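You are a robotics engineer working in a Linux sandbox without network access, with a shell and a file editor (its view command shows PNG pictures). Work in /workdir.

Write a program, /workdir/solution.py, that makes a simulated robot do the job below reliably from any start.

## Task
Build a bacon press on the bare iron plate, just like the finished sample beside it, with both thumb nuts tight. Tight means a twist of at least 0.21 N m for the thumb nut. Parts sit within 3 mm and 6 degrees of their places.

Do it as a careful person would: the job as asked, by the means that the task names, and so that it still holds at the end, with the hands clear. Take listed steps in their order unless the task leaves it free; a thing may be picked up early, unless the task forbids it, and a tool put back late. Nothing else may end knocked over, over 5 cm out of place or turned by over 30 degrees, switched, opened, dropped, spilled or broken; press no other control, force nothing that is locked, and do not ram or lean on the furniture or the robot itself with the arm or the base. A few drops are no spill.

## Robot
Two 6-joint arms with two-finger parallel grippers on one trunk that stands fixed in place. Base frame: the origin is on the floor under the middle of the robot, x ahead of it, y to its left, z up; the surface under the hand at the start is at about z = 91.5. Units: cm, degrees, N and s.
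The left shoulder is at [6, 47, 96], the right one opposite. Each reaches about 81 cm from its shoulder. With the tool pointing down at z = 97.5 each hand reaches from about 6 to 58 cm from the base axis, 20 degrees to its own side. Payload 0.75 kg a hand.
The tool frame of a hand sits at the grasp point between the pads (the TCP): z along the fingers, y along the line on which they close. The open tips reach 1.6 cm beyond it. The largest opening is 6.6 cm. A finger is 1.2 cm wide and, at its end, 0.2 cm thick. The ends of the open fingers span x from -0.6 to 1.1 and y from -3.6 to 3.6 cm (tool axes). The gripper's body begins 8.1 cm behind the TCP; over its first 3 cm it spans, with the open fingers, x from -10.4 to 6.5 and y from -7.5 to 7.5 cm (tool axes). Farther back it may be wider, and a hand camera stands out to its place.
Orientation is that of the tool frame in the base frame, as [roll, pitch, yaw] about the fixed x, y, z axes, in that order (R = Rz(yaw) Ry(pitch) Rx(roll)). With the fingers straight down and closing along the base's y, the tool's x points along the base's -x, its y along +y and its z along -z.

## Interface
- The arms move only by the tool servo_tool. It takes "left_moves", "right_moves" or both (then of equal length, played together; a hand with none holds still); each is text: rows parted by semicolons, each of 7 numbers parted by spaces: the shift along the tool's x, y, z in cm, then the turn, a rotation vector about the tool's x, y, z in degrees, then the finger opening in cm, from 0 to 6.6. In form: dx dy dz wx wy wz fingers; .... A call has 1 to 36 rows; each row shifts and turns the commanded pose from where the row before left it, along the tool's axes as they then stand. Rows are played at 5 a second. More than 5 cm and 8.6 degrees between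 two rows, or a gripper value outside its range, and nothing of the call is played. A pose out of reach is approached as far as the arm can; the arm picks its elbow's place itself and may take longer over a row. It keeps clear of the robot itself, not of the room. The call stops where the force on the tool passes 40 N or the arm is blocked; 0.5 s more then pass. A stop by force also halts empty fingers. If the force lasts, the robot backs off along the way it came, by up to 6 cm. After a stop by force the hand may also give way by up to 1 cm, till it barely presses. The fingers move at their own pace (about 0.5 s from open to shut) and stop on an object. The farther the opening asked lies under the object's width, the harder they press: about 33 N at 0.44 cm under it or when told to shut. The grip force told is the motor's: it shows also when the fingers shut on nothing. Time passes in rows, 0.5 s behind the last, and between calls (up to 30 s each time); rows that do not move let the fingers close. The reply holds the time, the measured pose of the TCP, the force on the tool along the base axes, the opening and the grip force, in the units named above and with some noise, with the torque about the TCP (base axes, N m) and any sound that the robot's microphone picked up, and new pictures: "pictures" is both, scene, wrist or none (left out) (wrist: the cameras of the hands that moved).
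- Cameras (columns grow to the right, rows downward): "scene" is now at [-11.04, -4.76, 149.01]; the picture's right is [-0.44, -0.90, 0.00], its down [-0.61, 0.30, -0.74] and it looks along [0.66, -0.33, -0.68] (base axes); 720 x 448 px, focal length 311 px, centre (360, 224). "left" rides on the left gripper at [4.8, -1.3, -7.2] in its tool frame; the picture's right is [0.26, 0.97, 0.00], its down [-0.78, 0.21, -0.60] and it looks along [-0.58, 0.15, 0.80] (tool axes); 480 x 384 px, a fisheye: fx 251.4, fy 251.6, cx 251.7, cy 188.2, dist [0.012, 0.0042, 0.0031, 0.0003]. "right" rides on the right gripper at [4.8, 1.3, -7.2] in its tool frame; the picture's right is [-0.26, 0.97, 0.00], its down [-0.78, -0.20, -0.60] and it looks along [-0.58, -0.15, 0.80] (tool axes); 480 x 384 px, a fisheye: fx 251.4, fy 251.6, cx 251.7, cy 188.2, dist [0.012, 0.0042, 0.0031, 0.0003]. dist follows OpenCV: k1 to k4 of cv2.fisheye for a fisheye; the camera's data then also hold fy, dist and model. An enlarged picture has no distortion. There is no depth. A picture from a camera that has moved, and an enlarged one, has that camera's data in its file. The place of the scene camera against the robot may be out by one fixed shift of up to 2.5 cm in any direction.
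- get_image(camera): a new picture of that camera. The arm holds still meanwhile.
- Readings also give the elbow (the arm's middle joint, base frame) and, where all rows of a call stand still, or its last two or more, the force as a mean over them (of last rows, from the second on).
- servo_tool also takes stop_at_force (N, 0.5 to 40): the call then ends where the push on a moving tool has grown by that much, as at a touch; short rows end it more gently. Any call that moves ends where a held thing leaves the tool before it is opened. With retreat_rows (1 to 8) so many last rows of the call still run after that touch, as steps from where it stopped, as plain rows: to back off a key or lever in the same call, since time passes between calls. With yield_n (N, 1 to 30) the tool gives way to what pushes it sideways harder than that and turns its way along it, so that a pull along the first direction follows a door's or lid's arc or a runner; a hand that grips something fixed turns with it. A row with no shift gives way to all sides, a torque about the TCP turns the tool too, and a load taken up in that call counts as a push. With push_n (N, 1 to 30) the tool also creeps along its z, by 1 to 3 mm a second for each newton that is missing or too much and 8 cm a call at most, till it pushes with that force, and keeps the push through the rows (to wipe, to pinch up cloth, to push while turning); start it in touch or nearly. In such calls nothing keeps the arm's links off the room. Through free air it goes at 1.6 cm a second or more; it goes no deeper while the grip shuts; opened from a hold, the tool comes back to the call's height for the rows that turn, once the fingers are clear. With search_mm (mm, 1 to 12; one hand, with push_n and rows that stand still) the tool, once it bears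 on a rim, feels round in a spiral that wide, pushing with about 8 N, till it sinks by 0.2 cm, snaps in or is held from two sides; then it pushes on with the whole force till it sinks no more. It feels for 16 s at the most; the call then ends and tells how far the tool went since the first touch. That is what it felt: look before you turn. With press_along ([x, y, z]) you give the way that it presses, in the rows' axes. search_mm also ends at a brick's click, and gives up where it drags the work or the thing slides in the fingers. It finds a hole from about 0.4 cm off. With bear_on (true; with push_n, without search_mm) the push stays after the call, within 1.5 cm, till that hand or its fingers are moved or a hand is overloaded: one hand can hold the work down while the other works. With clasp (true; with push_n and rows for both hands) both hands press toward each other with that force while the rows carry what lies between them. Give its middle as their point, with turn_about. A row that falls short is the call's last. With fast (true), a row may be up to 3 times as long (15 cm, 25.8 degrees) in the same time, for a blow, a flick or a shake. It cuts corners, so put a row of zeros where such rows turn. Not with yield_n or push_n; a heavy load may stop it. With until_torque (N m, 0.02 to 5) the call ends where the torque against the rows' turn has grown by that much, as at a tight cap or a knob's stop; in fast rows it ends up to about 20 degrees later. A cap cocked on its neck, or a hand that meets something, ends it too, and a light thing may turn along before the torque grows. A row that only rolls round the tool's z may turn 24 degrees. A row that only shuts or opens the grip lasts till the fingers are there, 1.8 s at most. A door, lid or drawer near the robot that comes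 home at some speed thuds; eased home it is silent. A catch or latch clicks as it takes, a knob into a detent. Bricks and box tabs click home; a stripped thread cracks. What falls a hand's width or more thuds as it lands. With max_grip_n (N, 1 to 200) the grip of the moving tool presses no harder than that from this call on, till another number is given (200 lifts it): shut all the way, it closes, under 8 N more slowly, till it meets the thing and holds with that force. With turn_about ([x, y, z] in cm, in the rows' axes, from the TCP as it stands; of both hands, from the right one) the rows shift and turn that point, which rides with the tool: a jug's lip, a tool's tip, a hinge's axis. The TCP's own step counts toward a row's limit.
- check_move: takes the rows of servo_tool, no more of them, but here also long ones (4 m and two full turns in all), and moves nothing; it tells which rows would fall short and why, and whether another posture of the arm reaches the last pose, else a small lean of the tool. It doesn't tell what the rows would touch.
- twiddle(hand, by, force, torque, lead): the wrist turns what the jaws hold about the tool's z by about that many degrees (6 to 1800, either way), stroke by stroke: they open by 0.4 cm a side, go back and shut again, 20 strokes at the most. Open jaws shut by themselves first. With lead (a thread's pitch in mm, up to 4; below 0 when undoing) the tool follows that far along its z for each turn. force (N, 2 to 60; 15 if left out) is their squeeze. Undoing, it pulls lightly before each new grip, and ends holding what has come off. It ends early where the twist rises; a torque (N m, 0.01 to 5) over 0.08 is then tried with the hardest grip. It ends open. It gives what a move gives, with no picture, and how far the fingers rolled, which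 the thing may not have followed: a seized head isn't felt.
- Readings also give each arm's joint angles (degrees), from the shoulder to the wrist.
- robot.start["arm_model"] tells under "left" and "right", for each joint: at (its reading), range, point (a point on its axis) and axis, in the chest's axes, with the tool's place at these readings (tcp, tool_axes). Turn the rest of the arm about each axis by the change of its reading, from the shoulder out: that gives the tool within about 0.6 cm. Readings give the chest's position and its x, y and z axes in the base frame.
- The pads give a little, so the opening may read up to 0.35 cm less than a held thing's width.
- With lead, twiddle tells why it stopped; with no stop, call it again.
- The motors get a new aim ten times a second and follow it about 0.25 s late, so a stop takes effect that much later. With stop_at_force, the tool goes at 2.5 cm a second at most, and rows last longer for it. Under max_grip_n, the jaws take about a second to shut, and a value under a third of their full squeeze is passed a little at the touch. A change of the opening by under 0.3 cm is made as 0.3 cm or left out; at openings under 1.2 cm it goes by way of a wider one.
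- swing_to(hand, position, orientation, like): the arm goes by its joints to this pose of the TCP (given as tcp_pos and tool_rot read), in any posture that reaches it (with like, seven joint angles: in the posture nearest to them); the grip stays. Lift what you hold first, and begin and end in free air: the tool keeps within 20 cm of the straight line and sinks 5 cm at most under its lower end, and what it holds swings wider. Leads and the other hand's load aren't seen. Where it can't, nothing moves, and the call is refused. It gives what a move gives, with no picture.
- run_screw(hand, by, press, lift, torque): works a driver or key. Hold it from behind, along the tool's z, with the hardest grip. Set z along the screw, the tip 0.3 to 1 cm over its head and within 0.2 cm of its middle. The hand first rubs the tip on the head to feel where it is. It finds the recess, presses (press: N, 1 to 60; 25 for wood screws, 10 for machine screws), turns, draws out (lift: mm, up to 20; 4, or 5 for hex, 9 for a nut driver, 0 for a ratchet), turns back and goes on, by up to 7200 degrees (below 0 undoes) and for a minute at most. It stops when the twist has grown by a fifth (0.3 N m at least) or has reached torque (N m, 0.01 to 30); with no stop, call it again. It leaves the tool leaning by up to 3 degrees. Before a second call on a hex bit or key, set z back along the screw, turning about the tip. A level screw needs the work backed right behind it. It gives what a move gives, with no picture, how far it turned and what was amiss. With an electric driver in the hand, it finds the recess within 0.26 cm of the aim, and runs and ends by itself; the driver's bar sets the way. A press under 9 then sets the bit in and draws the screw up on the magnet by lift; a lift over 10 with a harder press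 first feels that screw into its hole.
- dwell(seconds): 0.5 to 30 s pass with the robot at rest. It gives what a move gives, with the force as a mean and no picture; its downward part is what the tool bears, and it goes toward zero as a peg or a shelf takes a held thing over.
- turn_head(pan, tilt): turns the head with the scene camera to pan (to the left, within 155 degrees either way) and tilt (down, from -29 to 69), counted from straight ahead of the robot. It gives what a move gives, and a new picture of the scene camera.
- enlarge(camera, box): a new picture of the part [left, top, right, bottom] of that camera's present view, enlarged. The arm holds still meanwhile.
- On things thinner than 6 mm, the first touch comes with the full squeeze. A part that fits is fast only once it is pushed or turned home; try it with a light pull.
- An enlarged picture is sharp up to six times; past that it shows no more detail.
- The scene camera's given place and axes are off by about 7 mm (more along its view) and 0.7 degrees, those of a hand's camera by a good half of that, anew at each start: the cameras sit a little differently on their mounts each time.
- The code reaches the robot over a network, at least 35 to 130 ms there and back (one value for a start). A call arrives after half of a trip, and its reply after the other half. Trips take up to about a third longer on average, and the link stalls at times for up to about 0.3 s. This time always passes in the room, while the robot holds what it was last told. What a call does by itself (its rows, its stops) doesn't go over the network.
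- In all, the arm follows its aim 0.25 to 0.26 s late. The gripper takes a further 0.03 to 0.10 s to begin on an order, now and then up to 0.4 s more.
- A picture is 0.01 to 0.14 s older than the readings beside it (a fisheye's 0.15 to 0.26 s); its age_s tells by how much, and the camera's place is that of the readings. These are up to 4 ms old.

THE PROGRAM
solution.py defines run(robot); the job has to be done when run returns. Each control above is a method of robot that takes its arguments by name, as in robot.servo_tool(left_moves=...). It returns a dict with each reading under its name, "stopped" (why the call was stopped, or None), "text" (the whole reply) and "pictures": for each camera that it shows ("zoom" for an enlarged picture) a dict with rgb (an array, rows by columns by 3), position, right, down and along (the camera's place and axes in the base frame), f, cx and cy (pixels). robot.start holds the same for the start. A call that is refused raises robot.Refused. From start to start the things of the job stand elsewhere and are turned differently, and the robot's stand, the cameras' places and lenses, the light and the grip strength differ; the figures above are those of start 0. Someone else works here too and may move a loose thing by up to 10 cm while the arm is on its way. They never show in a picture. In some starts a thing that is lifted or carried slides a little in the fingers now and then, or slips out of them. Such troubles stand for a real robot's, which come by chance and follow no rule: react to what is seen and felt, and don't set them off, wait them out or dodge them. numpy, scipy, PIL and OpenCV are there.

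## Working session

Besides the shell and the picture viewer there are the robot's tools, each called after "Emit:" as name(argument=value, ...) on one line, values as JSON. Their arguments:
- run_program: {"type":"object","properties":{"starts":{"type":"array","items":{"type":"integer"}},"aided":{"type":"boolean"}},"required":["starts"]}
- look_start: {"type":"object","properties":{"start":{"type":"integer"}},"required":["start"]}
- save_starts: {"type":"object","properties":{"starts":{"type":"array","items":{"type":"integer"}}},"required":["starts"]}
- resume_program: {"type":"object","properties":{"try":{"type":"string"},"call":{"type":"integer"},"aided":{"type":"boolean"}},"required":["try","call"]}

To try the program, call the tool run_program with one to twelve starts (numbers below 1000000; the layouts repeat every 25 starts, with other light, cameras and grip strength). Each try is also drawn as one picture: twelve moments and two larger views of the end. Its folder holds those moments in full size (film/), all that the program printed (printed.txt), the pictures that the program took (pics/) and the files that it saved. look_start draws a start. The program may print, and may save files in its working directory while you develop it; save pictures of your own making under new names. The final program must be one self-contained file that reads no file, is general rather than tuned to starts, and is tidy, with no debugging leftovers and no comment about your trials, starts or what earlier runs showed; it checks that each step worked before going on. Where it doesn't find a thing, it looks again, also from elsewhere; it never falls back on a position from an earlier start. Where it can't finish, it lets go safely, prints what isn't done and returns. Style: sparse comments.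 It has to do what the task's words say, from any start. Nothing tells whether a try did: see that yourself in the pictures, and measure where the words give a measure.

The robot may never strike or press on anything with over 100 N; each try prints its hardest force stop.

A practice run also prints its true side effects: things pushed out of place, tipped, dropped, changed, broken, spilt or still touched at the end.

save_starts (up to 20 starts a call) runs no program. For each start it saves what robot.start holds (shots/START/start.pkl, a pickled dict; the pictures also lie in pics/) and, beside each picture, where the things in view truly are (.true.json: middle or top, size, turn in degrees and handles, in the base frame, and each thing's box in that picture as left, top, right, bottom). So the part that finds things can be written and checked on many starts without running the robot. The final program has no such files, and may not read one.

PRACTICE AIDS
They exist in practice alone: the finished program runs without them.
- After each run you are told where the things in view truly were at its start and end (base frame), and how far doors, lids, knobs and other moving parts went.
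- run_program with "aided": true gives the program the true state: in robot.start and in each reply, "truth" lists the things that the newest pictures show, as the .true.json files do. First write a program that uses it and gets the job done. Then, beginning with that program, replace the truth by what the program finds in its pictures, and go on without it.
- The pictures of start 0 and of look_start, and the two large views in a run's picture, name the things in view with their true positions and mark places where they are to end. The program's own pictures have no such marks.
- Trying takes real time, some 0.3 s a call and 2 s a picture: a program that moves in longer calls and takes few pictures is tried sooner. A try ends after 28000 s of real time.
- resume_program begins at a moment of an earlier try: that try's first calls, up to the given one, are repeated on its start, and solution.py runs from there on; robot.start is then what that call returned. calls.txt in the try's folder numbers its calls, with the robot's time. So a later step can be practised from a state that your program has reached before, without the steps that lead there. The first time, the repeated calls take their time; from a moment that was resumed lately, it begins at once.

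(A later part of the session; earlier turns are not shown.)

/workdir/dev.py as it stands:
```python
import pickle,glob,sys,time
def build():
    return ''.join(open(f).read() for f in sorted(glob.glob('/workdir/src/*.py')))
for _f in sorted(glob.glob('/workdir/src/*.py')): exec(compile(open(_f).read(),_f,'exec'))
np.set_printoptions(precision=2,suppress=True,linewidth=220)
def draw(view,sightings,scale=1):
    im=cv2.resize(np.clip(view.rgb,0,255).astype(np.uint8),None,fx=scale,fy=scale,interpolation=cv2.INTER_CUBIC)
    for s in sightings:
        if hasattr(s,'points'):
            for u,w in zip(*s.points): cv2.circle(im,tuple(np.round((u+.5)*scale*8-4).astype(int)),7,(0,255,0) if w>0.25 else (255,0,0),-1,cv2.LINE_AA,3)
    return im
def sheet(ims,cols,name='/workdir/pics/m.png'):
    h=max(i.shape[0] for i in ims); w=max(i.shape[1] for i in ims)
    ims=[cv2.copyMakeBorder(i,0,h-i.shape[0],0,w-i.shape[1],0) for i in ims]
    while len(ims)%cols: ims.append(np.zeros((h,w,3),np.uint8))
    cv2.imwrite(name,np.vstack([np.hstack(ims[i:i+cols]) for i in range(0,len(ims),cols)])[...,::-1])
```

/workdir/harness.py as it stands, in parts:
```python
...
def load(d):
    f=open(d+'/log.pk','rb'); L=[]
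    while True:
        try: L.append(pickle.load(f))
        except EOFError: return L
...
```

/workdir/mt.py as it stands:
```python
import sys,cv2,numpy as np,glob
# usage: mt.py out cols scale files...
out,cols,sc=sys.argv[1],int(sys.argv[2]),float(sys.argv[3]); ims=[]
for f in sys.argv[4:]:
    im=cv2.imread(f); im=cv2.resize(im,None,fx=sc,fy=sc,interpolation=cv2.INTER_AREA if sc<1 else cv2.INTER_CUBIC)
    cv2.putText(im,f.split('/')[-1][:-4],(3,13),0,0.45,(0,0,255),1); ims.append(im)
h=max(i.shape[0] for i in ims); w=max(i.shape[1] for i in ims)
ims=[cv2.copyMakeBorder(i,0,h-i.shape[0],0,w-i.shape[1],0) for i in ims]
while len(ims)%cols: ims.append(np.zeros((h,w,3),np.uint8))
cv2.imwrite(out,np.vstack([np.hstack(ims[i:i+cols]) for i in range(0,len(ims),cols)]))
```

```bash
cd /workdir; awk '$1>=531 && $1<=590' runs/016_start21/dev.txt | sed -e 's/(\[[^(]*), (\[[^(]*), //' | cut -c1-150
```

```text
 531 685.1  roll 7.3 order 9.9 twist 0.33 [ 48.94 -29.08 103.44] w 2.74 [([49.5, -38.4, 101.8], 124.0, 0), ([48.0, -29.1, 101.8], 154.0, 0)]
 532 686.1  roll 10.3 order 12.9 twist 0.37 [ 48.92 -29.06 103.43] w 2.74 [([49.5, -38.3, 101.8], 124.0, 0), ([48.1, -29.0, 101.8], 154.0, 0)]
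 533 687.0  roll 13.9 order 15.9 twist 0.27 [ 48.86 -29.03 103.44] w 2.74 [([49.5, -38.3, 101.8], 124.0, 0), ([48.1, -29.0, 101.8], 154.0, 0)]
 534 688.1  roll 20.3 order 21.9 twist 0.18 [ 48.81 -28.94 103.44] w 2.69 [([49.5, -38.3, 101.8], 124.0, 0), ([48.1, -29.0, 101.8], 153.0, 0)]
 535 689.3  roll 25.8 order 27.9 twist 0.27 [ 48.74 -28.85 103.46] w 2.67 [([49.5, -38.3, 101.8], 123.0, 0), ([48.2, -29.0, 101.8], 153.0, 0)]
 536 690.4  roll 32.3 order 33.9 twist 0.09 [ 48.7  -28.75 103.44] w 2.6 [([49.5, -38.3, 101.8], 123.0, 0), ([48.3, -28.9, 101.8], 152.0, 0)]
 538 692.3  grip 4.4 w 4.42 0.1 moved [-0.01  0.01  0.01]
 539 694.9  roll -170.7 order -170.0 twist -0.03 [ 48.65 -28.72 103.52] w 4.42 [([49.5, -38.3, 101.8], 123.0, 0), ([48.3, -28.9, 101.8], 152.0, 0)]
 540 696.3  grip 0.0 w 2.74 21.8 moved [ 0.04 -0.19  0.03]
 541 697.2  STOPPED stopped in row 2 (right hand): the torque grew by the amount asked; the commanded pose is now the measured one
 541 697.2  roll -165.9 order -165.9 twist -0.19 [ 48.63 -28.87 103.55] w 2.69 [([49.5, -38.2, 101.8], 123.0, 0), ([48.3, -28.9, 101.8], 164.0, 0)]
 542 698.1  roll -165.4 order -162.9 twist 0.10 [ 48.62 -28.87 103.56] w 2.69 [([49.5, -38.2, 101.8], 123.0, 0), ([48.3, -28.9, 101.8], 165.0, 0)]
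 544 700.0  grip 4.4 w 4.39 0.0 moved [0.01 0.01 0.02]
 545 700.7  roll -171.4 order -170.0 twist -0.06 [ 48.64 -28.85 103.6 ] w 4.39 [([49.5, -38.2, 101.8], 123.0, 0), ([48.3, -28.9, 101.8], 165.0, 0)]
 546 701.6  grip 0.0 w 2.74 21.9 moved [ 0.01 -0.06  0.01]
 547 702.7  STOPPED stopped in row 3 (right hand): the torque grew by the amount asked; the commanded pose is now the measured one
 547 702.7  roll -155.9 order -155.9 twist -0.25 [ 48.61 -28.74 103.62] w 2.71 [([49.5, -38.2, 101.8], 123.0, 0), ([48.3, -28.8, 101.8], 156.0, 0)]
 548 703.5  roll -155.1 order -152.9 twist 0.15 [ 48.61 -28.73 103.62] w 2.69 [([49.5, -38.2, 101.8], 123.0, 0), ([48.3, -28.8, 101.8], 156.0, 0)]
 549 704.6  roll -149.8 order -146.9 twist 0.30 [ 48.6  -28.67 103.6 ] w 2.69 [([49.5, -38.2, 101.8], 123.0, 0), ([48.3, -28.8, 101.8], 156.0, 0)]
 550 705.7  roll -144.0 order -140.9 twist 0.26 [ 48.52 -28.56 103.61] w 2.71 [([49.5, -38.2, 101.8], 123.0, 0), ([48.3, -28.8, 101.8], 155.0, 0)]
 551 706.9  roll -137.0 order -134.9 twist 0.08 [ 48.4  -28.4  103.63] w 2.69 [([49.5, -38.2, 101.8], 123.0, 0), ([48.3, -28.8, 101.8], 155.0, 0)]
 553 708.8  grip 4.4 w 4.39 0.1 moved [ 0.05 -0.02  0.02]
 554 709.7  roll -171.2 order -170.0 twist 0.02 [ 48.37 -28.4  103.7 ] w 4.39 [([49.5, -38.2, 101.8], 123.0, 0), ([48.3, -28.8, 101.8], 155.0, 0)]
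 555 710.6  grip 0.0 w 2.74 21.8 moved [ 0.12 -0.34  0.02]
 556 711.6  STOPPED stopped in row 2 (right hand): the torque grew by the amount asked; the commanded pose is now the measured one
 556 711.6  roll -167.9 order -167.9 twist -0.20 [ 48.24 -28.62 103.73] w 2.48 [([49.5, -37.9, 101.8], 122.0, 0), ([48.6, -28.5, 101.8], 154.0, 0)]
 557 712.4  roll -166.1 order -164.9 twist 0.15 [ 48.21 -28.59 103.74] w 2.46 [([49.5, -37.9, 101.8], 122.0, 0), ([48.6, -28.5, 101.8], 154.0, 0)]
 558 713.5  roll -160.1 order -158.9 twist -0.12 [ 48.14 -28.39 103.72] w 2.28 [([49.6, -37.8, 101.8], 121.0, 0), ([48.7, -28.5, 101.8], 153.0, 0)]
 559 714.9  STOPPED stopped in row 2 (right hand): the held thing left the tool; the commanded pose is now the measured one
 560 715.8  grip 4.4 w 4.42 0.1 moved [ 0.   -0.01  0.01]
 561 716.5  roll -169.6 order -170.0 twist -0.05 [ 48.01 -28.3  103.79] w 4.42 [([49.8, -37.7, 101.8], 118.0, 0), ([49.4, -28.3, 101.8], 150.0, 0)]
 562 717.5  grip 0.0 w 0.0 15.4 moved [-0.01 -0.   -0.  ]
 562 717.5 PRINT Setback: the fingers missed the nut.
 562 717.5 recover
 563 718.4  grip 1.6 w 1.61 0.1 moved [-0.01 -0.01  0.01]
 564 719.6  go r 2 [ 48.07 -28.29 106.84] miss [0.08 0.02 0.14] [-0.  -0.  -0.2  0.1 -0.1  1. ] F [-17.  -7.  -8.] w 1.61
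 565 725.9 go r 28 [ 30.08 -47.2  118.92] miss [ 0.09 -0.17 -0.09] [-0.9  0.   0.2  0.6 -0.3  0.6] F [10. -0.  8.] w 1.61
 569 725.9 survey 0.4s real 1521 plate[ 50.8 -33. ] sample[57.6  2.8]
 569 725.9   offsets [ 1.    0.32 -0.27 -2.59 -2.74  4.96] [0. 0. 0. 0. 0. 0.] scene [0.83 1.25 2.95] plate true [ 49.6 -33.   96.9] err [ 1.16 -0.03 
 570 730.4 go r 12 [ 50.38 -27.65 107.36] miss [-0.21  0.59  0.28] [ 0.7  0.  -0.6  0.1  0.3  1.2] F [-18.  -8.  -9.] w 4.39
 571 730.4 see nut OK 0.57 1.00 sd [0.38 0.42 0.52] d [ 0.09  0.2  -0.01] [ 0.2 -0.   0.2] true [ 49.4 -28.3 101.8] err [0.95 0.06 0.23] tilt 0/0.5
 572 732.0 go r 3 [ 50.46 -28.15 104.21] miss [ 0.03  0.05 -0.06] [ 0.1  0.2 -0.3 -0.2  0.2  0.4] F [20. 10.  7.] w 4.39
 573 732.0 see nut OK 0.58 1.00 sd [0.08 0.12 0.26] d [-0.02  0.01 -0.04] [ 0.1 -0.  -0.1] true [ 49.4 -28.3 101.8] err [0.93 0.05 0.21] tilt 0/0.6
 574 733.6 go r 3 [ 50.44 -28.14 103.28] miss [ 0.02  0.06 -0.07] [ 0.1  0.2 -0.2  0.   0.1  0.2] F [20.  9.  6.] w 4.39
 575 734.5 grip 0.0 w 2.74 22.4 moved [ 0.05 -0.11  0.01]
 575 734.5 run_down nut[ 50.3 -28.2]
 576 735.5  STOPPED stopped in row 3 (right hand): the torque grew by the amount asked; the commanded pose is now the measured one
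 576 735.5  roll 5.8 order 5.8 twist -0.36 [ 50.47 -28.23 103.3 ] w 2.74 [([49.8, -37.6, 101.8], 118.0, 0), ([49.4, -28.2, 101.8], 141.0, 0)]
 577 736.3  roll 6.3 order 8.8 twist 0.08 [ 50.44 -28.24 103.31] w 2.69 [([49.8, -37.6, 101.8], 118.0, 0), ([49.4, -28.2, 101.8], 141.0, 0)]
 579 738.1  grip 4.4 w 4.39 0.1 moved [ 0.   -0.    0.01]
 580 740.3  roll -171.2 order -170.0 twist 0.01 [ 50.44 -28.29 103.41] w 4.39 [([49.8, -37.6, 101.8], 118.0, 0), ([49.4, -28.2, 101.8], 141.0, 0)]
 581 741.2  grip 0.0 w 2.69 22.4 moved [ 0.01  0.05 -0.01]
 582 742.2  STOPPED stopped in row 2 (right hand): the torque grew by the amount asked; the commanded pose is now the measured one
 582 742.2  roll -166.9 order -166.9 twist -0.28 [ 50.49 -28.25 103.43] w 2.71 [([49.8, -37.6, 101.8], 118.0, 0), ([49.4, -28.3, 101.8], 137.0, 0)]
 583 742.9  roll -165.9 order -163.9 twist 0.23 [ 50.49 -28.25 103.43] w 2.69 [([49.8, -37.6, 101.8], 118.0, 0), ([49.4, -28.3, 101.8], 137.0, 0)]
 584 744.1  roll -160.8 order -157.9 twist 0.41 [ 50.48 -28.23 103.44] w 2.69 [([49.8, -37.6, 101.8], 118.0, 0), ([49.4, -28.3, 101.8], 137.0, 0)]
 586 745.9  grip 4.4 w 4.39 0.0 moved [0.01 0.   0.01]
 587 747.3  go r 3 [ 50.33 -28.33 106.5 ] miss [-0.15 -0.09  0.06] [-0.  -0.4  0.6  0.  -0.2  0.1] F [-19.  -8.  -9.] w 4.39
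 588 747.3  see nut OK 0.60 1.00 sd [0.32 0.37 0.35] d [ 0.04 -0.09  0.11] [-0.1  0.2  0. ] true [ 49.4 -28.3 101.8] err [1.01 0.1  0.3 ] tilt 0/0.4
 589 748.5  go r 1 [ 50.18 -28.37 106.88] miss [ 0.05 -0.14 -0.14] [-0.2  0.3 -0.3 -0.1  0.4 -0.2] F [-17.  -6. -10.] w 4.39
 589 748.5  PRINT seated nut True 0.16
 590 754.6 go r 27 [ 30.37 -47.76 119.02] miss [ 0.38 -0.73  0.01] [-1.8  0.7 -0.6  0.1 -0.1 -2. ] F [11.  1.  9.] w 4.39
 590 754.6 end real 1571
```

```bash
cd /workdir; awk '$1>=411 && $1<=456' runs/016_start9/dev.txt | cut -c1-200
```

```text
 411 513.7   see grip OK 0.79 0.69 sd [0.1  0.09 0.32] d [-0.    0.03  0.03] [0.7 0.3 0. ] true [ 50.  -33.8 105. ] err [ 0.47 -0.25  0.01] yaw -0.1 tilt 1/0.4
 412 513.7   see plate OK 0.78 0.25 sd [0.35 0.4  0.15] d [-0.02  0.06  0.05] [-0.1  0.1 -0.5] true [ 46.8 -31.3  96.9] err [ 0.62 -0.21  0.05] yaw -0.3 tilt 0/0.0
 413 513.7   see tip OK 0.55 1.00 sd [0.12 0.12 0.13] d [0.03 0.06 0.01] [-0.   0.  -0.1] 
 414 516.2   go r 5 [ 44.59 -31.36 105.63] miss [ 0.09 -0.16  0.11] [ 0.  -0.1 -0.  -0.6 -0.1 -0.1] F [15.  6.  5.] w 2.69
 415 516.2   see plate OK 0.88 0.35 sd [0.12 0.11 0.16] d [-0.02  0.06 -0.08] [0.2 0.1 0. ] true [ 46.8 -31.3  96.9] err [ 0.59 -0.17  0.05] yaw -0.3 tilt 0/0.0
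 416 517.6   go r 2 [ 47.3  -31.09 105.68] miss [-0.09  0.04  0.19] [ 0.2 -0.3  0.  -0.3  0.1  0.2] F [-14.  -6.  -8.] w 2.69
 417 517.6   see plate FAIL 0.92 0.16 sd [0.09 0.08 0.13] d [0. 0. 0.] [0. 0. 0.] true [ 46.8 -31.3  96.9] err [ 0.59 -0.17  0.05] yaw -0.3 tilt 0/0.0
 418 518.9   go r 2 [ 47.43 -31.12 104.9 ] miss [ 0.04  0.01 -0.08] [ 0.  -0.   0.2 -0.  -0.3 -0.1] F [-8. -3. -2.] w 2.69
 419 519.9   go r 1 [ 47.4  -31.15 104.58] miss [ 0.01 -0.02 -0.01] [-0.   0.1 -0.1 -0.   0.1  0.1] F [1. 1. 4.] w 2.69
 420 521.3   go r 3 [ 47.37 -31.15 104.04] miss [-0.02 -0.02  0.15] [-0.  -0.2 -0.   0.1  0.   0.1] F [16.  6.  4.] w 2.69
 421 522.9   go r 4 [ 47.39 -31.11 103.36] miss [0.   0.02 0.13] [ 0.2 -0.2  0.  -0.3 -0.1  0.1] F [ 1. -1.  5.] w 2.69
 422 522.9   see grip OK 0.81 0.69 sd [0.09 0.09 0.31] d [-0.    0.01 -0.01] [ 0.2 -0.2  0. ] true [ 46.9 -31.1 102.5] err [ 0.5  -0.26  0.05] yaw -0.3 tilt 1/0.3
 423 524.7  go r 4 [ 47.47 -31.14 102.19] miss [ 0.07 -0.02  1.09] [-0.  -1.  -0.6 -0.1  0.2 -0.1] F [ 6.  3. 22.] w 2.69
 424 526.1  go r 3 [ 47.48 -31.14 102.19] miss [ 0.08 -0.02  1.2 ] [-0.  -1.1 -0.6 -0.1  0.1 -0.2] F [-6. -2. 13.] w 2.69
 424 526.1  let_go right T[0.  0.  7.7] [0.08 0.08 0.1  0.02 0.02 0.02] plate[ 47.4 -31.5]
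 425 527.0   grip 4.4 w 4.39 0.2 moved [-0.    0.   -1.01]
 426 528.4  go r 3 [ 47.45 -31.16 104.54] miss [-0.03 -0.02  0.36] [ 0.  -0.1 -0.5 -0.   0.5  0.2] F [ 1. -0. -8.] w 4.39
 427 528.4  see grip OK 0.61 0.88 sd [0.16 0.15 0.37] d [ 0.19 -0.1   1.  ] [ 1.  -1.1  0.2] true [ 47.  -31.1 101.4] err [ 0.5  -0.27 -0.36] yaw -0.2 tilt 1/1.5
 428 529.6  go r 1 [ 47.5  -31.21 105.38] miss [ 0.05 -0.15  0.08] [-0.2 -0.  -0.1 -0.   0.1 -0.2] F [-14.  -5.  -6.] w 4.39
 428 529.6  PRINT seated grip True 0.84
 429 533.4 go r 15 [ 29.97 -46.98 118.8 ] miss [-0.03  0.01 -0.2 ] [-0.4 -0.1  0.5  0.5 -0.2 -0.3] F [10.  0.  8.] w 4.39
 433 533.4 survey 0.4s real 1061 plate[ 47.5 -31.5] sample[62.8 12.6] nut[ 39.1 -21.9] nut[38.9  1.8]
 433 533.4   offsets [-0.89  0.55 -0.41  1.3  -0.77  1.55] [ 0.15  0.07 -0.79  0.34  0.29  2.88] scene [-0.17  1.97  1.17] plate true [ 46.8 -31.3  96.9] err [ 0.7  -0.21  0.05] yaw -0.3 tilt 0/0.0
 433 533.4 plan_mount nut[ 39.1 -21.9] -> (2.38,nut[ 39.1 -21.9],(2.38,right,2.74,0.00,-0.00),0.25) 0.1s
 433 533.4 plan_mount nut[38.9  1.8] -> None 0.0s
 433 533.4 take nut[ 39.1 -21.9] (2.38,right,2.74,0.00,-0.00)
 434 540.9  go r 28 [ 39.19 -21.6   97.56] miss [0.14 0.22 0.26] [ 0.4  0.1 -0.7 -0.5  0.2  0. ] F [1. 0. 6.] w 4.39
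 435 540.9  see nut OK 0.55 1.00 sd [0.39 0.33 0.2 ] d [ 0.29 -0.24  0.02] [-0.  -0.1 -0.1] true [ 38.9 -21.9  92.2] err [ 0.42 -0.09  0.05] tilt 0/0.0
 436 542.1  go r 1 [ 39.26 -21.82  97.3 ] miss [0.03 0.13 0.  ] [ 0.3  0.1 -0.1 -0.3 -0.2  0.1] F [0. 1. 5.] w 4.39
 437 542.1  see nut OK 0.57 1.00 sd [0.09 0.07 0.16] d [ 0.02 -0.01  0.03] [ 0. -0.  0.] true [ 38.9 -21.9  92.2] err [ 0.43 -0.1   0.05] tilt 0/0.0
 438 543.6  go r 2 [ 39.27 -21.89  94.6 ] miss [0.04 0.07 0.1 ] [ 0.2 -0.1 -0.1 -0.3 -0.1  0.2] F [-0.  1.  6.] w 4.39
 439 543.6  see nut OK 0.59 1.00 sd [0.08 0.07 0.15] d [0.   0.01 0.01] [-0. -0.  0.] true [ 38.9 -21.9  92.2] err [ 0.44 -0.09  0.05] tilt 0/0.0
 440 545.2  go r 3 [ 39.28 -21.9   93.64] miss [0.03 0.05 0.04] [ 0.1 -0.1  0.1 -0.1 -0.3  0.1] F [1. 1. 6.] w 4.39
 441 547.1  grip 0.0 w 2.69 33.1 moved [-0.03 -0.05 -0.15]
 442 548.6  go r 4 [ 39.27 -21.94  96.39] miss [ 0.02  0.01 -0.1 ] [-0.   0.3 -0.3  0.1  0.3  0.2] F [ 1.  1. -7.] w 2.69
 443 548.6  see nut OK 0.66 0.70 sd [0.15 0.15 0.34] d [-0.11 -0.04 -0.04] [-0.9 -0.1 -0. ] true [ 39.  -21.8  95.2] err [ 0.39 -0.05 -0.06] tilt 0/0.8
 443 548.6 mount nut[ 39.4 -21.8] -4.75 9.70 0.25
 443 548.6  thread nut[ 39.4 -21.8] -4.75 f
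 444 555.3   go r 27 [ 50.5  -35.49 105.6 ] miss [-0.1  -0.05 -0.13] [-0.2 -0.1  0.5  0.3 -0.2 -0.1] F [20.  7.  5.] w 2.69
 445 555.3   see nut OK 0.70 0.70 sd [0.11 0.09 0.34] d [-0.02  0.03 -0.  ] [ 0.5  0.1 -0. ] true [ 49.8 -35.2 104.5] err [ 0.47 -0.29 -0.17] tilt 1/0.9
 446 555.3   see plate OK 0.82 0.22 sd [0.35 0.4  0.17] d [-0.05  0.19 -0.04] [ 0.   0.1 -0. ] true [ 46.8 -31.3  96.9] err [ 0.55 -0.21  0.05] yaw -0.3 tilt 0/0.0
 447 555.3   see tip OK 0.59 0.75 sd [0.11 0.11 0.13] d [ 0.04  0.01 -0.01] [ 0.  0. -0.] 
 448 557.5   go r 3 [ 47.5  -36.12 105.67] miss [-0.03  0.07 -0.07] [-0.  -0.1  0.2  0.3 -0.2  0.2] F [16.  4.  5.] w 2.69
 449 557.5   see plate OK 0.88 0.39 sd [0.09 0.09 0.14] d [-0.02  0.   -0.04] [ 0.1  0.  -0. ] true [ 46.8 -31.3  96.9] err [ 0.55 -0.19  0.05] yaw -0.4 tilt 0/0.0
 450 558.9   go r 2 [ 47.51 -36.28 105.31] miss [-0.03 -0.09  0.07] [-0.1 -0.2  0.1  0.1 -0.1 -0.1] F [0. 1. 6.] w 2.69
 451 560.0   go r 2 [ 47.53 -36.17 104.73] miss [-0.    0.03 -0.1 ] [ 0.   0.1  0.1  0.  -0.1  0.2] F [ 1. -1.  5.] w 2.69
 452 561.4   go r 3 [ 47.55 -36.18 104.37] miss [0.02 0.01 0.24] [ 0.1 -0.1 -0.3 -0.1  0.2 -0.1] F [10.  3. 17.] w 2.69
 453 563.0   go r 4 [ 47.59 -36.18 104.34] miss [0.05 0.01 0.86] [-0.1 -0.5 -0.9  0.2  0.6 -0.4] F [ 5.  1. 21.] w 2.69
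 454 563.0   see nut OK 0.72 0.70 sd [0.11 0.09 0.34] d [-0.03  0.01  0.01] [ 0.3  1.3 -0. ] true [ 46.8 -35.9 103.1] err [ 0.59 -0.27 -0.03] tilt 1/0.6
 455 564.2   go r 1 [ 47.49 -36.21 105.67] miss [-0.03 -0.02 -0.06] [-0.1  0.   0.   0.2  0.1 -0.4] F [ 1. -0. -8.] w 2.69
 456 565.8   go r 3 [ 49.7  -32.55 105.7 ] miss [ 0.03 -0.01 -0.03] [ 0.   0.2 -0.3 -0.1  0.2 -0.1] F [-16.  -6.  -8.] w 2.69
```

```bash
cd /workdir; python3 - <<'E'
from harness import *
L=load('runs/016_start9')
last=None
for n,name,k,r in L:
    if 415<=n<=600 and r.get('truth'):
        g=[(t['centre'],t['tilt'],t['yaw']) for t in r['truth'] if 'grip' in t['name']]+[(t['centre'],t['yaw']) for t in r['truth'] if 'plate' in t['name']]
        if g!=last: print(n,name,g)
        last=g
E
for s in 7 17 21; do grep -B9 "PRINT seated grip" runs/016_start$s/dev.txt | cut -c1-170; done
```

```text
415 get_image [([44.1, -31.4, 104.8], 1, -89.0), ([46.8, -31.3, 96.9], -90.0)]
416 servo_tool [([46.7, -31.1, 104.8], 1, -90.0), ([46.8, -31.3, 96.9], -90.0)]
418 servo_tool [([46.9, -31.1, 104.1], 1, -90.0), ([46.8, -31.3, 96.9], -90.0)]
419 servo_tool [([46.8, -31.2, 103.7], 1, -90.0), ([46.8, -31.3, 96.9], -90.0)]
420 servo_tool [([46.8, -31.2, 103.2], 1, -90.0), ([46.8, -31.3, 96.9], -90.0)]
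421 servo_tool [([46.9, -31.1, 102.5], 1, -90.0), ([46.8, -31.3, 96.9], -90.0)]
423 servo_tool [([46.9, -31.1, 101.4], 3, -90.0), ([46.8, -31.3, 96.9], -90.0)]
425 servo_tool [([47.0, -31.1, 101.4], 1, -90.0), ([46.8, -31.3, 96.9], -90.0)]
452 servo_tool [([47.0, -31.1, 101.4], 0, -90.0), ([46.8, -31.3, 96.9], -90.0)]
453 servo_tool [([47.0, -31.1, 101.4], 1, -90.0), ([46.8, -31.3, 96.9], -90.0)]
455 servo_tool [([47.0, -31.1, 101.4], 0, -90.0), ([46.8, -31.3, 96.9], -90.0)]
465 servo_tool [([47.0, -31.1, 101.4], 1, -90.0), ([46.8, -31.3, 96.9], -90.0)]
467 servo_tool [([47.0, -31.1, 101.4], 0, -90.0), ([46.8, -31.3, 96.9], -90.0)]
480 servo_tool [([47.0, -31.1, 101.4], 0, -90.0), ([46.9, -31.3, 96.9], -90.0)]
508 servo_tool [([47.0, -31.1, 101.4], 1, -90.0), ([46.9, -31.3, 96.9], -90.0)]
510 servo_tool [([47.0, -31.1, 101.4], 0, -90.0), ([46.9, -31.3, 96.9], -90.0)]
557 servo_tool [([46.9, -31.2, 100.1], 0, -89.0), ([46.9, -31.3, 96.9], -90.0)]
564 servo_tool [([46.9, -31.3, 100.1], 0, -89.0), ([46.9, -31.3, 96.9], -90.0)]
574 servo_tool [([46.9, -31.3, 100.1], 0, -89.0), ([46.9, -31.4, 96.9], -90.0)]
579 servo_tool [([46.9, -31.4, 100.1], 0, -89.0), ([46.9, -31.4, 96.9], -90.0)]
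585 servo_tool [([46.9, -31.4, 100.1], 0, -90.0), ([46.9, -31.5, 96.9], -90.0)]
590 servo_tool [([46.7, -30.9, 100.1], 0, -90.0), ([46.7, -30.9, 96.9], -90.0)]
 456 554.9   go r 3 [ 40.29 -22.91 103.94] miss [ 0.04 -0.03  0.03] [-0.   0.  -0.1 -0.1  0.1 -0.1] F [1. 2. 5.] w 2.68
 457 556.3   go r 3 [ 40.26 -22.9  103.27] miss [ 0.01 -0.02  0.01] [ 0.   0.  -0.  -0.1  0.1 -0.1] F [2. 2. 5.] w 2.68
 458 556.3   see grip OK 0.83 0.55 sd [0.09 0.09 0.31] d [-0.01 -0.01 -0.06] [ 0.4 -0.9  0.2] true [ 39.2 -23.5 102.3] err [0.72 0.09 0.14] yaw -0.6 tilt 1/0.8
 459 558.1  go r 4 [ 40.15 -22.77 101.25] miss [-0.11  0.07  0.09] [ 0.2 -0.2  0.2 -0.2 -0.1  0.2] F [1. 0. 4.] w 2.68
 459 558.1  let_go right T[0.  0.  7.7] [0.08 0.08 0.1  0.02 0.02 0.02] plate[ 40.  -23.3]
 460 559.0   grip 4.4 w 4.4 0.2 moved [ 0.01 -0.01 -0.16]
 461 560.4  go r 3 [ 40.   -22.89 104.06] miss [-0.16 -0.11 -0.03] [-0.  -0.4  0.6  0.  -0.2  0. ] F [ 1.  1. -6.] w 4.4
 462 560.4  see grip OK 0.66 0.76 sd [0.16 0.17 0.36] d [-0.1   0.05  0.04] [0.4 0.5 0.1] true [ 39.2 -23.4 100.1] err [0.69 0.06 0.14] yaw 0.1 tilt 0/0.7
 463 561.5  go r 1 [ 39.92 -22.96 105.04] miss [-0.04 -0.02 -0.26] [-0.  -0.2  0.7  0.  -0.7 -0.1] F [ 0.  0. -7.] w 4.4
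 463 561.5  PRINT seated grip True 0.04
 446 605.3   go r 3 [ 39.05 -19.06 103.92] miss [ 0.07 -0.06 -0.06] [ 0.1 -0.   0.2 -0.5 -0.2  0.3] F [14. 10.  5.] w 2.7
 447 606.7   go r 3 [ 39.01 -19.03 103.51] miss [ 0.03 -0.03  0.18] [-0.  -0.1 -0.3 -0.1  0.2  0.2] F [3. 3. 6.] w 2.7
 448 606.7   see grip OK 0.84 0.63 sd [0.09 0.09 0.31] d [-0.   -0.   -0.02] [ 0.  -0.3  0.1] true [ 38.2 -18.9 102.5] err [ 0.66 -0.25  0.12] yaw -0.6 tilt 1/0.4
 449 608.6  go r 4 [ 39.13 -19.15 101.4 ] miss [ 0.15 -0.16  0.2 ] [-0.1 -0.  -0.3 -0.4  0.3  0.2] F [2. 2. 6.] w 2.7
 449 608.6  let_go right T[0.  0.  7.7] [0.08 0.08 0.1  0.02 0.02 0.02] plate[ 39.  -19.2]
 450 610.0   grip 4.4 w 4.41 0.0 moved [-0.03  0.03 -0.03]
 451 611.5  go r 3 [ 39.17 -19.14 104.25] miss [ 0.06 -0.02 -0.12] [-0.   0.1  0.1 -0.1 -0.2  0.1] F [-1. -1. -9.] w 4.41
 452 611.5  see grip OK 0.62 0.84 sd [0.15 0.15 0.36] d [-0.06 -0.05 -0.14] [ 0.2 -1.1  0.1] true [ 38.4 -19.  100.1] err [ 0.63 -0.31 -0.02] yaw -0.3 tilt 0/1.1
 453 612.8  go r 1 [ 39.13 -19.11 105.5 ] miss [ 0.1  -0.13  0.2 ] [-0.1  0.1 -0.5 -0.2  0.5 -0.1] F [-13. -10.  -8.] w 4.41
 453 612.8  PRINT seated grip True -0.12
 375 424.0   go r 4 [ 49.49 -33.59 104.09] miss [ 0.07 -0.09 -0.13] [-0.1  0.2 -0.1 -0.   0.  -0.2] F [18.  5.  6.] w 2.69
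 376 425.3   go r 3 [ 49.45 -33.56 103.25] miss [ 0.03 -0.06 -0.32] [-0.1  0.1  0.4 -0.  -0.4 -0.1] F [14.  3.  5.] w 2.69
 377 425.3   see grip OK 0.79 0.69 sd [0.09 0.09 0.31] d [-0.  0. -0.] [ 0.1 -0.  -0. ] true [ 48.5 -33.8 102.1] err [0.92 0.02 0.05] yaw 0.7 tilt 1/0.1
 378 427.1  go r 4 [ 49.46 -33.61 101.24] miss [ 0.04 -0.12 -0.17] [-0.2  0.1  0.2 -0.  -0.2 -0.3] F [10.  4.  4.] w 2.69
 378 427.1  let_go right T[0.  0.  7.7] [0.08 0.08 0.1  0.02 0.02 0.02] plate[ 49.5 -33.9]
 379 428.1   grip 4.4 w 4.39 0.0 moved [-0.01  0.04  0.01]
 380 429.2  go r 2 [ 49.43 -33.6  104.12] miss [-0.01 -0.03 -0.13] [ 0.   0.2 -0.  -0.1  0.2  0. ] F [-15.  -3.  -6.] w 4.39
 381 429.2  see grip OK 0.53 0.87 sd [0.16 0.14 0.37] d [0.02 0.01 0.02] [0.7 0.7 0.2] true [ 48.5 -33.9 100.1] err [0.98 0.04 0.13] yaw 0.9 tilt 0/1.0
 382 430.4  go r 1 [ 49.38 -33.69 105.16] miss [ 0.04 -0.22 -0.14] [-0.3  0.1  0.   0.   0.1 -0.3] F [-14.  -3.  -8.] w 4.39
 382 430.4  PRINT seated grip True 0.03
```

```bash
cd /workdir; python3 mt.py pics/m.png 3 1.0 runs/016_start9/s0422_grip.jpg runs/016_start9/s0427_grip.jpg runs/016_start9/s0446_plate.jpg runs/016_start9/s0447_tip.jpg runs/016_start9/s0454_nut.jpg runs/016_start9/s0551_plate.jpg
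```

```text
(no output)
```

View /workdir/pics/m.png

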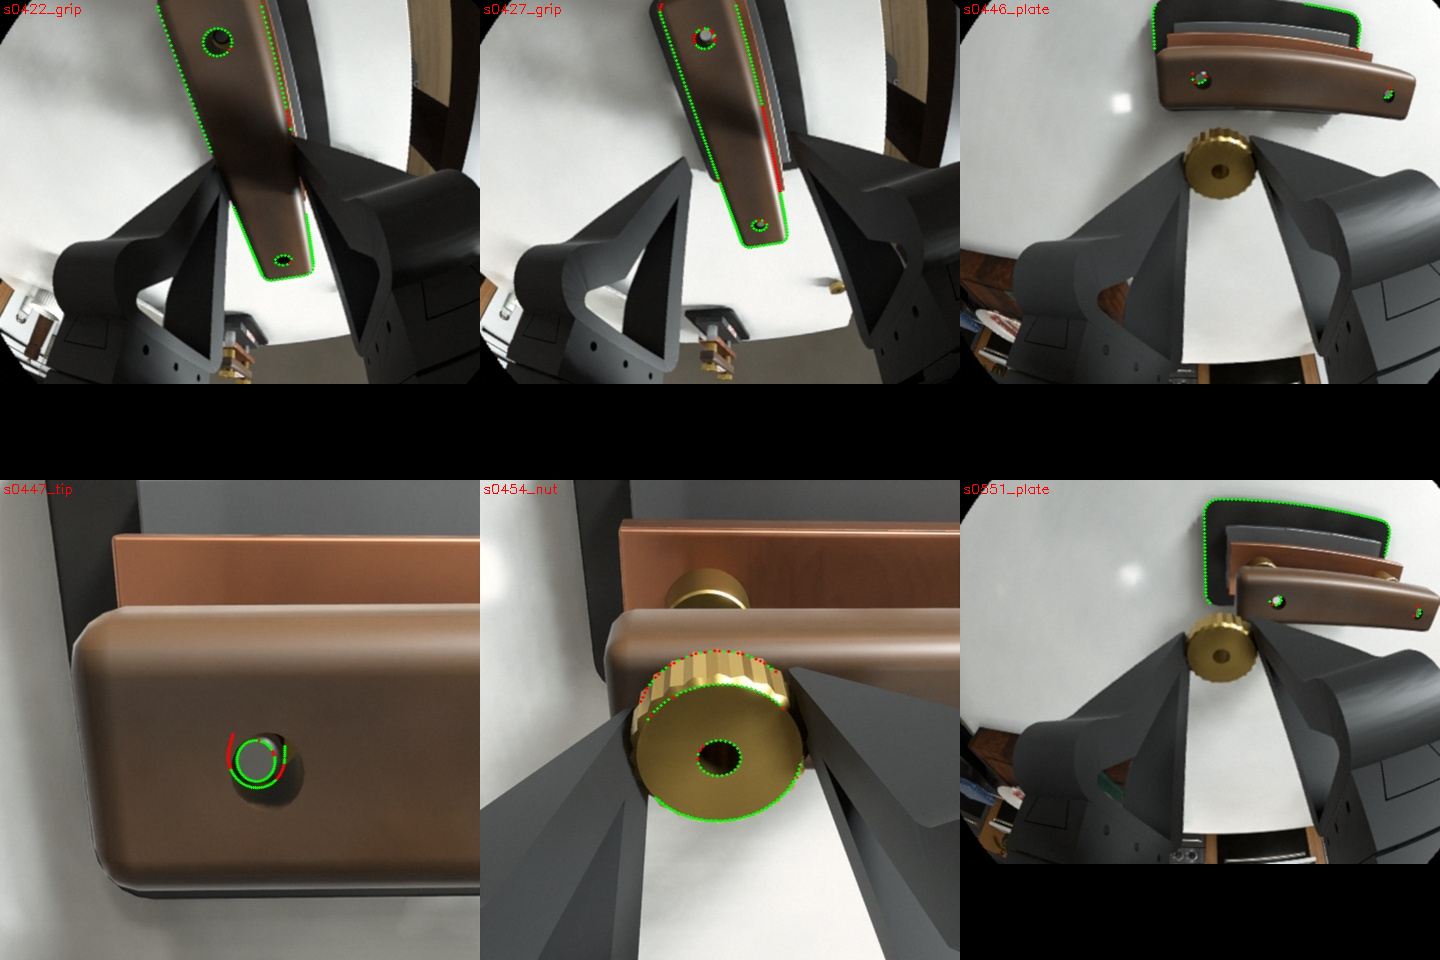

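```bash
cd /workdir; awk '$1>=29 && $1<=40' runs/016_start3/dev.txt | cut -c1-190; echo; awk '$1>=68 && $1<=80' runs/016_start3/dev.txt | cut -c1-190; echo; awk '$1>=481 && $1<=492' runs/016_start16/dev.txt | cut -c1-190; echo;  awk '$1>=169 && $1<=180' runs/016_start17/dev.txt | cut -c1-190; grep -E "PRINT|STOPP" runs/016_start16/dev.txt | cut -c1-140
```

```text
  29  37.8 survey 0.8s real 91 plate[50.6 -4.5] sample[57.3 13. ] weight[44.7 10. ] spacer[ 37.  -13.8] spacer[ 61.6 -20. ] shield[33.6 15.8] ferrule[ 55.3 -29.9] ferrule[ 33.  -18.2] grip[ 
  29  37.8   offsets [-1.86 -0.08 -0.34  5.19  0.22  2.62] [0. 0. 0. 0. 0. 0.] scene [-0.57  1.84  0.62] plate true [50.  -4.9 96.9] err [0.57 0.39 0.05] yaw -0.0 tilt 0/0.0
  29  37.8 fetch_plate
  29  37.8  plan_relay ferrule[ 33.  -18.2] -> (1.89,(0.00,right,0.82,0.00,-0.00),T[ 42.  -40.   91.5],0.19) 0.1s
  29  37.8  take ferrule[ 33.  -18.2] (0.00,right,0.82,0.00,-0.00)
  30  43.9   go r 16 [ 33.11 -17.55  97.6 ] miss [-0.17  0.4   0.3 ] [ 0.8 -0.1 -0.4 -0.6  0.1  0.7] F [2. 1. 5.] w 3.7
  31  43.9   see ferrule OK 0.73 1.00 sd [0.53 0.51 0.46] d [ 0.14 -0.15  0.12] [ 0.  -0.1 -0.1] true [ 33.1 -18.7  92.3] err [-0.02  0.44  0.  ] tilt 0/0.0
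  32  45.5   go r 3 [ 32.96 -17.65  94.56] miss [-0.36  0.36  0.16] [ 1.  -0.3  0.  -0.6 -0.1  0.6] F [1. 3. 4.] w 3.7
  33  45.5   see ferrule OK 0.70 1.00 sd [0.11 0.09 0.26] d [-0.01 -0.02  0.03] [ 0.1 -0.  -0. ] true [ 33.1 -18.7  92.3] err [-0.02  0.43  0.  ] tilt 0/0.0
  34  47.2   go r 3 [ 33.18 -17.86  93.62] miss [-0.14  0.15  0.12] [ 0.3 -0.1 -0.  -0.   0.   0.2] F [1. 0. 5.] w 3.7
  35  48.1   go r 1 [ 33.26 -18.02  93.48] miss [-0.05 -0.01 -0.03] [ 0.1 -0.   0.1 -0.  -0.  -0. ] F [0. 2. 5.] w 3.7
  36  49.1   grip 0.0 w 1.98 23.0 moved [-0.02  0.   -0.02]
  37  51.0   STOPPED stopped in row 5 (right hand): the held thing left the tool; the commanded pose is now the measured one
  37  51.0   go r 4 [ 33.37 -18.14  96.54] miss [ 0.12 -0.11  0.08] [-0.3  0.1 -0.3  0.1  0.4 -0.4] F [-2. -2. -0.] w 0.0
  37  51.0 PRINT Setback: the right arm stopped (stopped in row 5 (right hand): the held thing left the tool; the commanded pose is now the measured one).
  37  51.0 recover
  38  51.8  grip 1.6 w 1.6 0.2 moved [0. 0. 0.]
  39  54.0  go r 7 [ 33.33 -18.12 106.81] miss [-0.04  0.01  0.11] [ 0.1  0.  -0.3 -0.1  0.3  0.4] F [-8. -9. -7.] w 1.6
  40  57.4 go r 13 [ 30.06 -47.28 118.95] miss [ 0.07 -0.28 -0.05] [-0.9  0.1  0.   0.3 -0.1 -0.1] F [10.  1.  7.] w 1.6

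  68  90.5   see spacer OK 0.67 1.00 sd [0.12 0.11 0.24] d [-0.    0.03 -0.04] [-0.1 -0.   0.1] true [ 37.  -14.2  93.2] err [-0.02  0.44  0.  ] tilt 0/0.0
  69  92.1   go r 3 [ 37.16 -13.88  94.12] miss [-0.15 -0.03 -0.19] [ 0.2  0.1  0.2 -0.1  0.1 -0. ] F [3. 3. 5.] w 3.39
  70  93.1   go r 1 [ 37.19 -13.87  94.14] miss [-0.12 -0.02 -0.16] [ 0.1  0.   0.3 -0.1 -0.1  0.2] F [-8. -9. -4.] w 3.39
  71  94.1   grip 0.0 w 1.81 23.1 moved [0.03 0.01 0.03]
  72  95.4   go r 3 [ 37.19 -13.83  97.23] miss [-0.03  0.03  0.05] [ 0.1  0.1 -0.3 -0.   0.4  0.1] F [ 3.  6. -5.] w 1.81
  73  95.4   see spacer OK 0.78 0.68 sd [0.16 0.15 0.36] d [0.04 0.   0.07] [ 0.   0.1 -0. ] true [ 36.9 -14.2  96.4] err [0.05 0.46 0.01] tilt 0/0.2
  73  95.4  put_down right T[ 50.  -40.   91.5] 0.16
  74  97.5   STOPPED stopped in row 3 (right hand): the held thing left the tool; the commanded pose is now the measured one
  74  97.5   go r 17 [ 37.33 -13.84 107.84] miss [-12.89  26.14  11.84] [ 37.8   1.6 -25.2  -0.4  23.6  60.1] F [-1.  0.  0.] w 0.0
  74  97.5 PRINT Setback: the right arm stopped (stopped in row 3 (right hand): the held thing left the tool; the commanded pose is now the measured one).
  74  97.5 recover
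  75  98.4  grip 1.6 w 1.6 0.0 moved [ 0.01 -0.   -0.  ]
  76 102.2 go r 15 [ 30.01 -47.06 118.68] miss [ 0.02 -0.06 -0.32] [-1.  -0.2  0.9  1.1 -0.7 -0.9] F [9. 1. 8.] w 1.6
  80 102.2 survey 0.8s real 217 plate[50.6 -4.6] sample[57.4 12.9] weight[44.7  9.9] spacer? spacer[ 61.6 -20.1] shield[33.6 15.8] ferrule[ 55.4 -30. ] ferrule[ 42.  -39.8] grip[ 48.5 -21.3]
  80 102.2   offsets [-1.78  0.03 -0.37  5.27  0.28  2.65] [0. 0. 0. 0. 0. 0.] scene [-0.5   1.98  0.7 ] plate true [50.  -4.9 96.9] err [0.61 0.32 0.05] yaw -0.1 tilt 0/0.0
  80 102.2 fetch_plate
  80 102.2  plan_relay grip[ 48.5 -21.3] -> (2.51,(0.42,right,1.96,0.00,-0.00),T[ 52.  -42.   91.5],0.79) 0.6s
  80 102.2  take grip[ 48.5 -21.3] (0.42,right,1.96,0.00,-0.00)

 481 615.9  go r 3 [ 44.29 -51.92  93.63] miss [-0.09 -0.01  0.08] [ 0.  -0.2  0.1 -0.1  0.1 -0. ] F [ 1. -2.  9.] w 4.35
 482 617.4  grip 0.0 w 2.7 33.2 moved [ 0.02  0.01 -0.01]
 483 618.8  go r 3 [ 44.23 -51.8   96.68] miss [-0.09  0.11  0.06] [ 0.1 -0.3  0.2  0.1 -0.1  0.2] F [ 2. -0. -8.] w 2.7
 484 618.8  see grip OK 0.87 0.67 sd [0.15 0.15 0.34] d [ 0.05 -0.01  0.03] [-0.   0.  -0.1] true [ 43.7 -51.4  95.5] err [ 0.29 -0.43  0.12] yaw 0.3 tilt 0/0.1
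 484 618.8 mount grip[ 44.  -51.8] 0 7.70 1.03
 484 618.8  thread grip[ 44.  -51.8] 0 f
 485 621.8   STOPPED stopped in row 8 (right hand): the held thing left the tool; the commanded pose is now the measured one
 485 621.8   SOUND heard thud
 485 621.8   go r 15 [ 45.11 -43.06 108.43] miss [  3.31 -14.25   2.64] [-21.3  -1.4  -3.2   0.    4.8  15.8] F [-2. -0.  0.] w 0.0
 485 621.8 PRINT Setback: the right arm stopped (stopped in row 8 (right hand): the held thing left the tool; the commanded pose is now the measured one).
 485 621.8 recover
 486 622.9  grip 1.6 w 1.59 0.0 moved [-0.    0.01 -0.  ]
 487 625.5 go r 8 [ 29.79 -47.1  119.34] miss [-0.2  -0.11  0.32] [-0.3 -1.   0.2  0.  -0.7 -0.2] F [9. 1. 7.] w 1.59
 491 625.5 survey 0.6s real 1176 plate[ 44.3 -30.6] sample[62.7 22.8] grip[ 43.4 -41.4] nut[47.1 15.2] nut[36.2 -2.2]
 491 625.5   offsets [-0.21  0.71 -0.99 -0.26  1.27  1.23] [ 0.16  0.91 -0.57  1.37  0.75  2.76] scene [ 0.21  2.61 -1.69] plate true [ 43.8 -30.3  96.9] err [ 0.5  -0.29  0.05] yaw -1.1 til
 491 625.5 plan_mount grip[ 43.4 -41.4] -> None 0.0s
 491 625.5 plan_relay grip[ 43.4 -41.4] -> None 0.3s
 491 625.5 PRINT Setback: no grip can be reached.
 491 625.5 recover

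 169 255.8  go r 3 [39.42 -2.43 93.24] miss [ 0.1   0.04 -0.11] [ 0.   0.2 -0.1 -0.3 -0.1  0.2] F [-1. -2.  5.] w 6.6
 170 257.3  grip 0.0 w 5.19 20.7 moved [ 0.01 -0.02 -0.01]
 171 259.0  go r 4 [38.25 -4.21 96.01] miss [ 0.03  0.14 -0.22] [ 0.   0.4 -0.2  0.1 -0.1  0.3] F [14. 21. -6.] w 5.19
 172 259.0  see weight OK 0.73 0.68 sd [0.15 0.15 0.35] d [ 0.22 -0.02  0.16] [-0.1  0.4 -0. ] true [38.3 -4.1 94.9] err [ 0.01 -0.1   0.11] yaw 0.4 tilt 0/0.2
 172 259.0 mount weight[38.3 -4.2] 0 1.20 1.52
 172 259.0  thread weight[38.3 -4.2] 0 f
 173 261.0   STOPPED stopped in row 3 (right hand): the held thing left the tool; the commanded pose is now the measured one
 173 261.0   go r 23 [ 37.01  -6.08 101.76] miss [-4.85 16.11 -3.53] [ 18.1   2.4   3.1  -1.5 -24.2 -71.1] F [4. 8. 5.] w 0.0
 173 261.0 PRINT Setback: the right arm stopped (stopped in row 3 (right hand): the held thing left the tool; the commanded pose is now the measured one).
 173 261.0 recover
 174 262.5  grip 1.6 w 1.59 0.0 moved [-0.01  0.03 -0.03]
 175 264.1  go r 4 [ 36.85  -6.   107.52] miss [-0.14  0.05  0.82] [ 0.  -0.7 -0.3  0.3 -0.   0.3] F [-12. -17. -11.] w 1.59
 176 270.5 go r 28 [ 29.87 -47.34 119.24] miss [-0.12 -0.34  0.24] [-2.1 -0.3 -0.2  1.7  0.1 -1.5] F [10.  0.  9.] w 1.59
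 180 270.5 survey 0.7s real 557 plate[ 39.  -19.3] sample[57.9 22.8] weight[38.7 -4.2] spacer[ 54.3 -38.4] spacer[53.8  7.4] shield[36.9 22.8] ferrule[ 44.  -36.2] ferrule[ 50.3 -32.2] grip[
 180 270.5   offsets [ 0.76  0.19 -0.38 -2.34 -1.83  0.86] [ 1.06  0.16 -0.4  -2.35 -0.42 -1.88] scene [0.35 1.06 2.38] plate true [ 38.3 -19.   96.9] err [ 0.73 -0.34  0.05] yaw -0.2 tilt 0
 180 270.5 plan_mount weight[38.7 -4.2] -> (2.81,weight[38.7 -4.2],(0.67,right,3.15,0.00,-0.00),1.52) 0.0s
 180 270.5 take weight[38.7 -4.2] (0.67,right,3.15,0.00,-0.00)
 171 243.5 PRINT Setback: the fingers do not get down to the weight.
 230 312.1  PRINT seated weight True 0.02
 262 348.9  PRINT seated spacer True 0.1
 314 413.6  PRINT seated spacer False 0.0
 328 431.7  STOPPED stopped in row 1 (left hand): the force on the tool passed its limit at 41 N (the readings are from after the stop); the
 328 431.7 PRINT Setback: the fingers missed the shield.
 392 511.7  PRINT seated shield True 0.07
 421 543.8  PRINT seated ferrule True 0.03
 471 604.2  PRINT seated ferrule True 0.03
 485 621.8   STOPPED stopped in row 8 (right hand): the held thing left the tool; the commanded pose is now the measured one
 485 621.8 PRINT Setback: the right arm stopped (stopped in row 8 (right hand): the held thing left the tool; the commanded pose is now the 
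 491 625.5 PRINT Setback: no grip can be reached.
 495 625.5 PRINT Setback: no grip can be reached.
 499 625.5 PRINT Setback: no grip can be reached.
```

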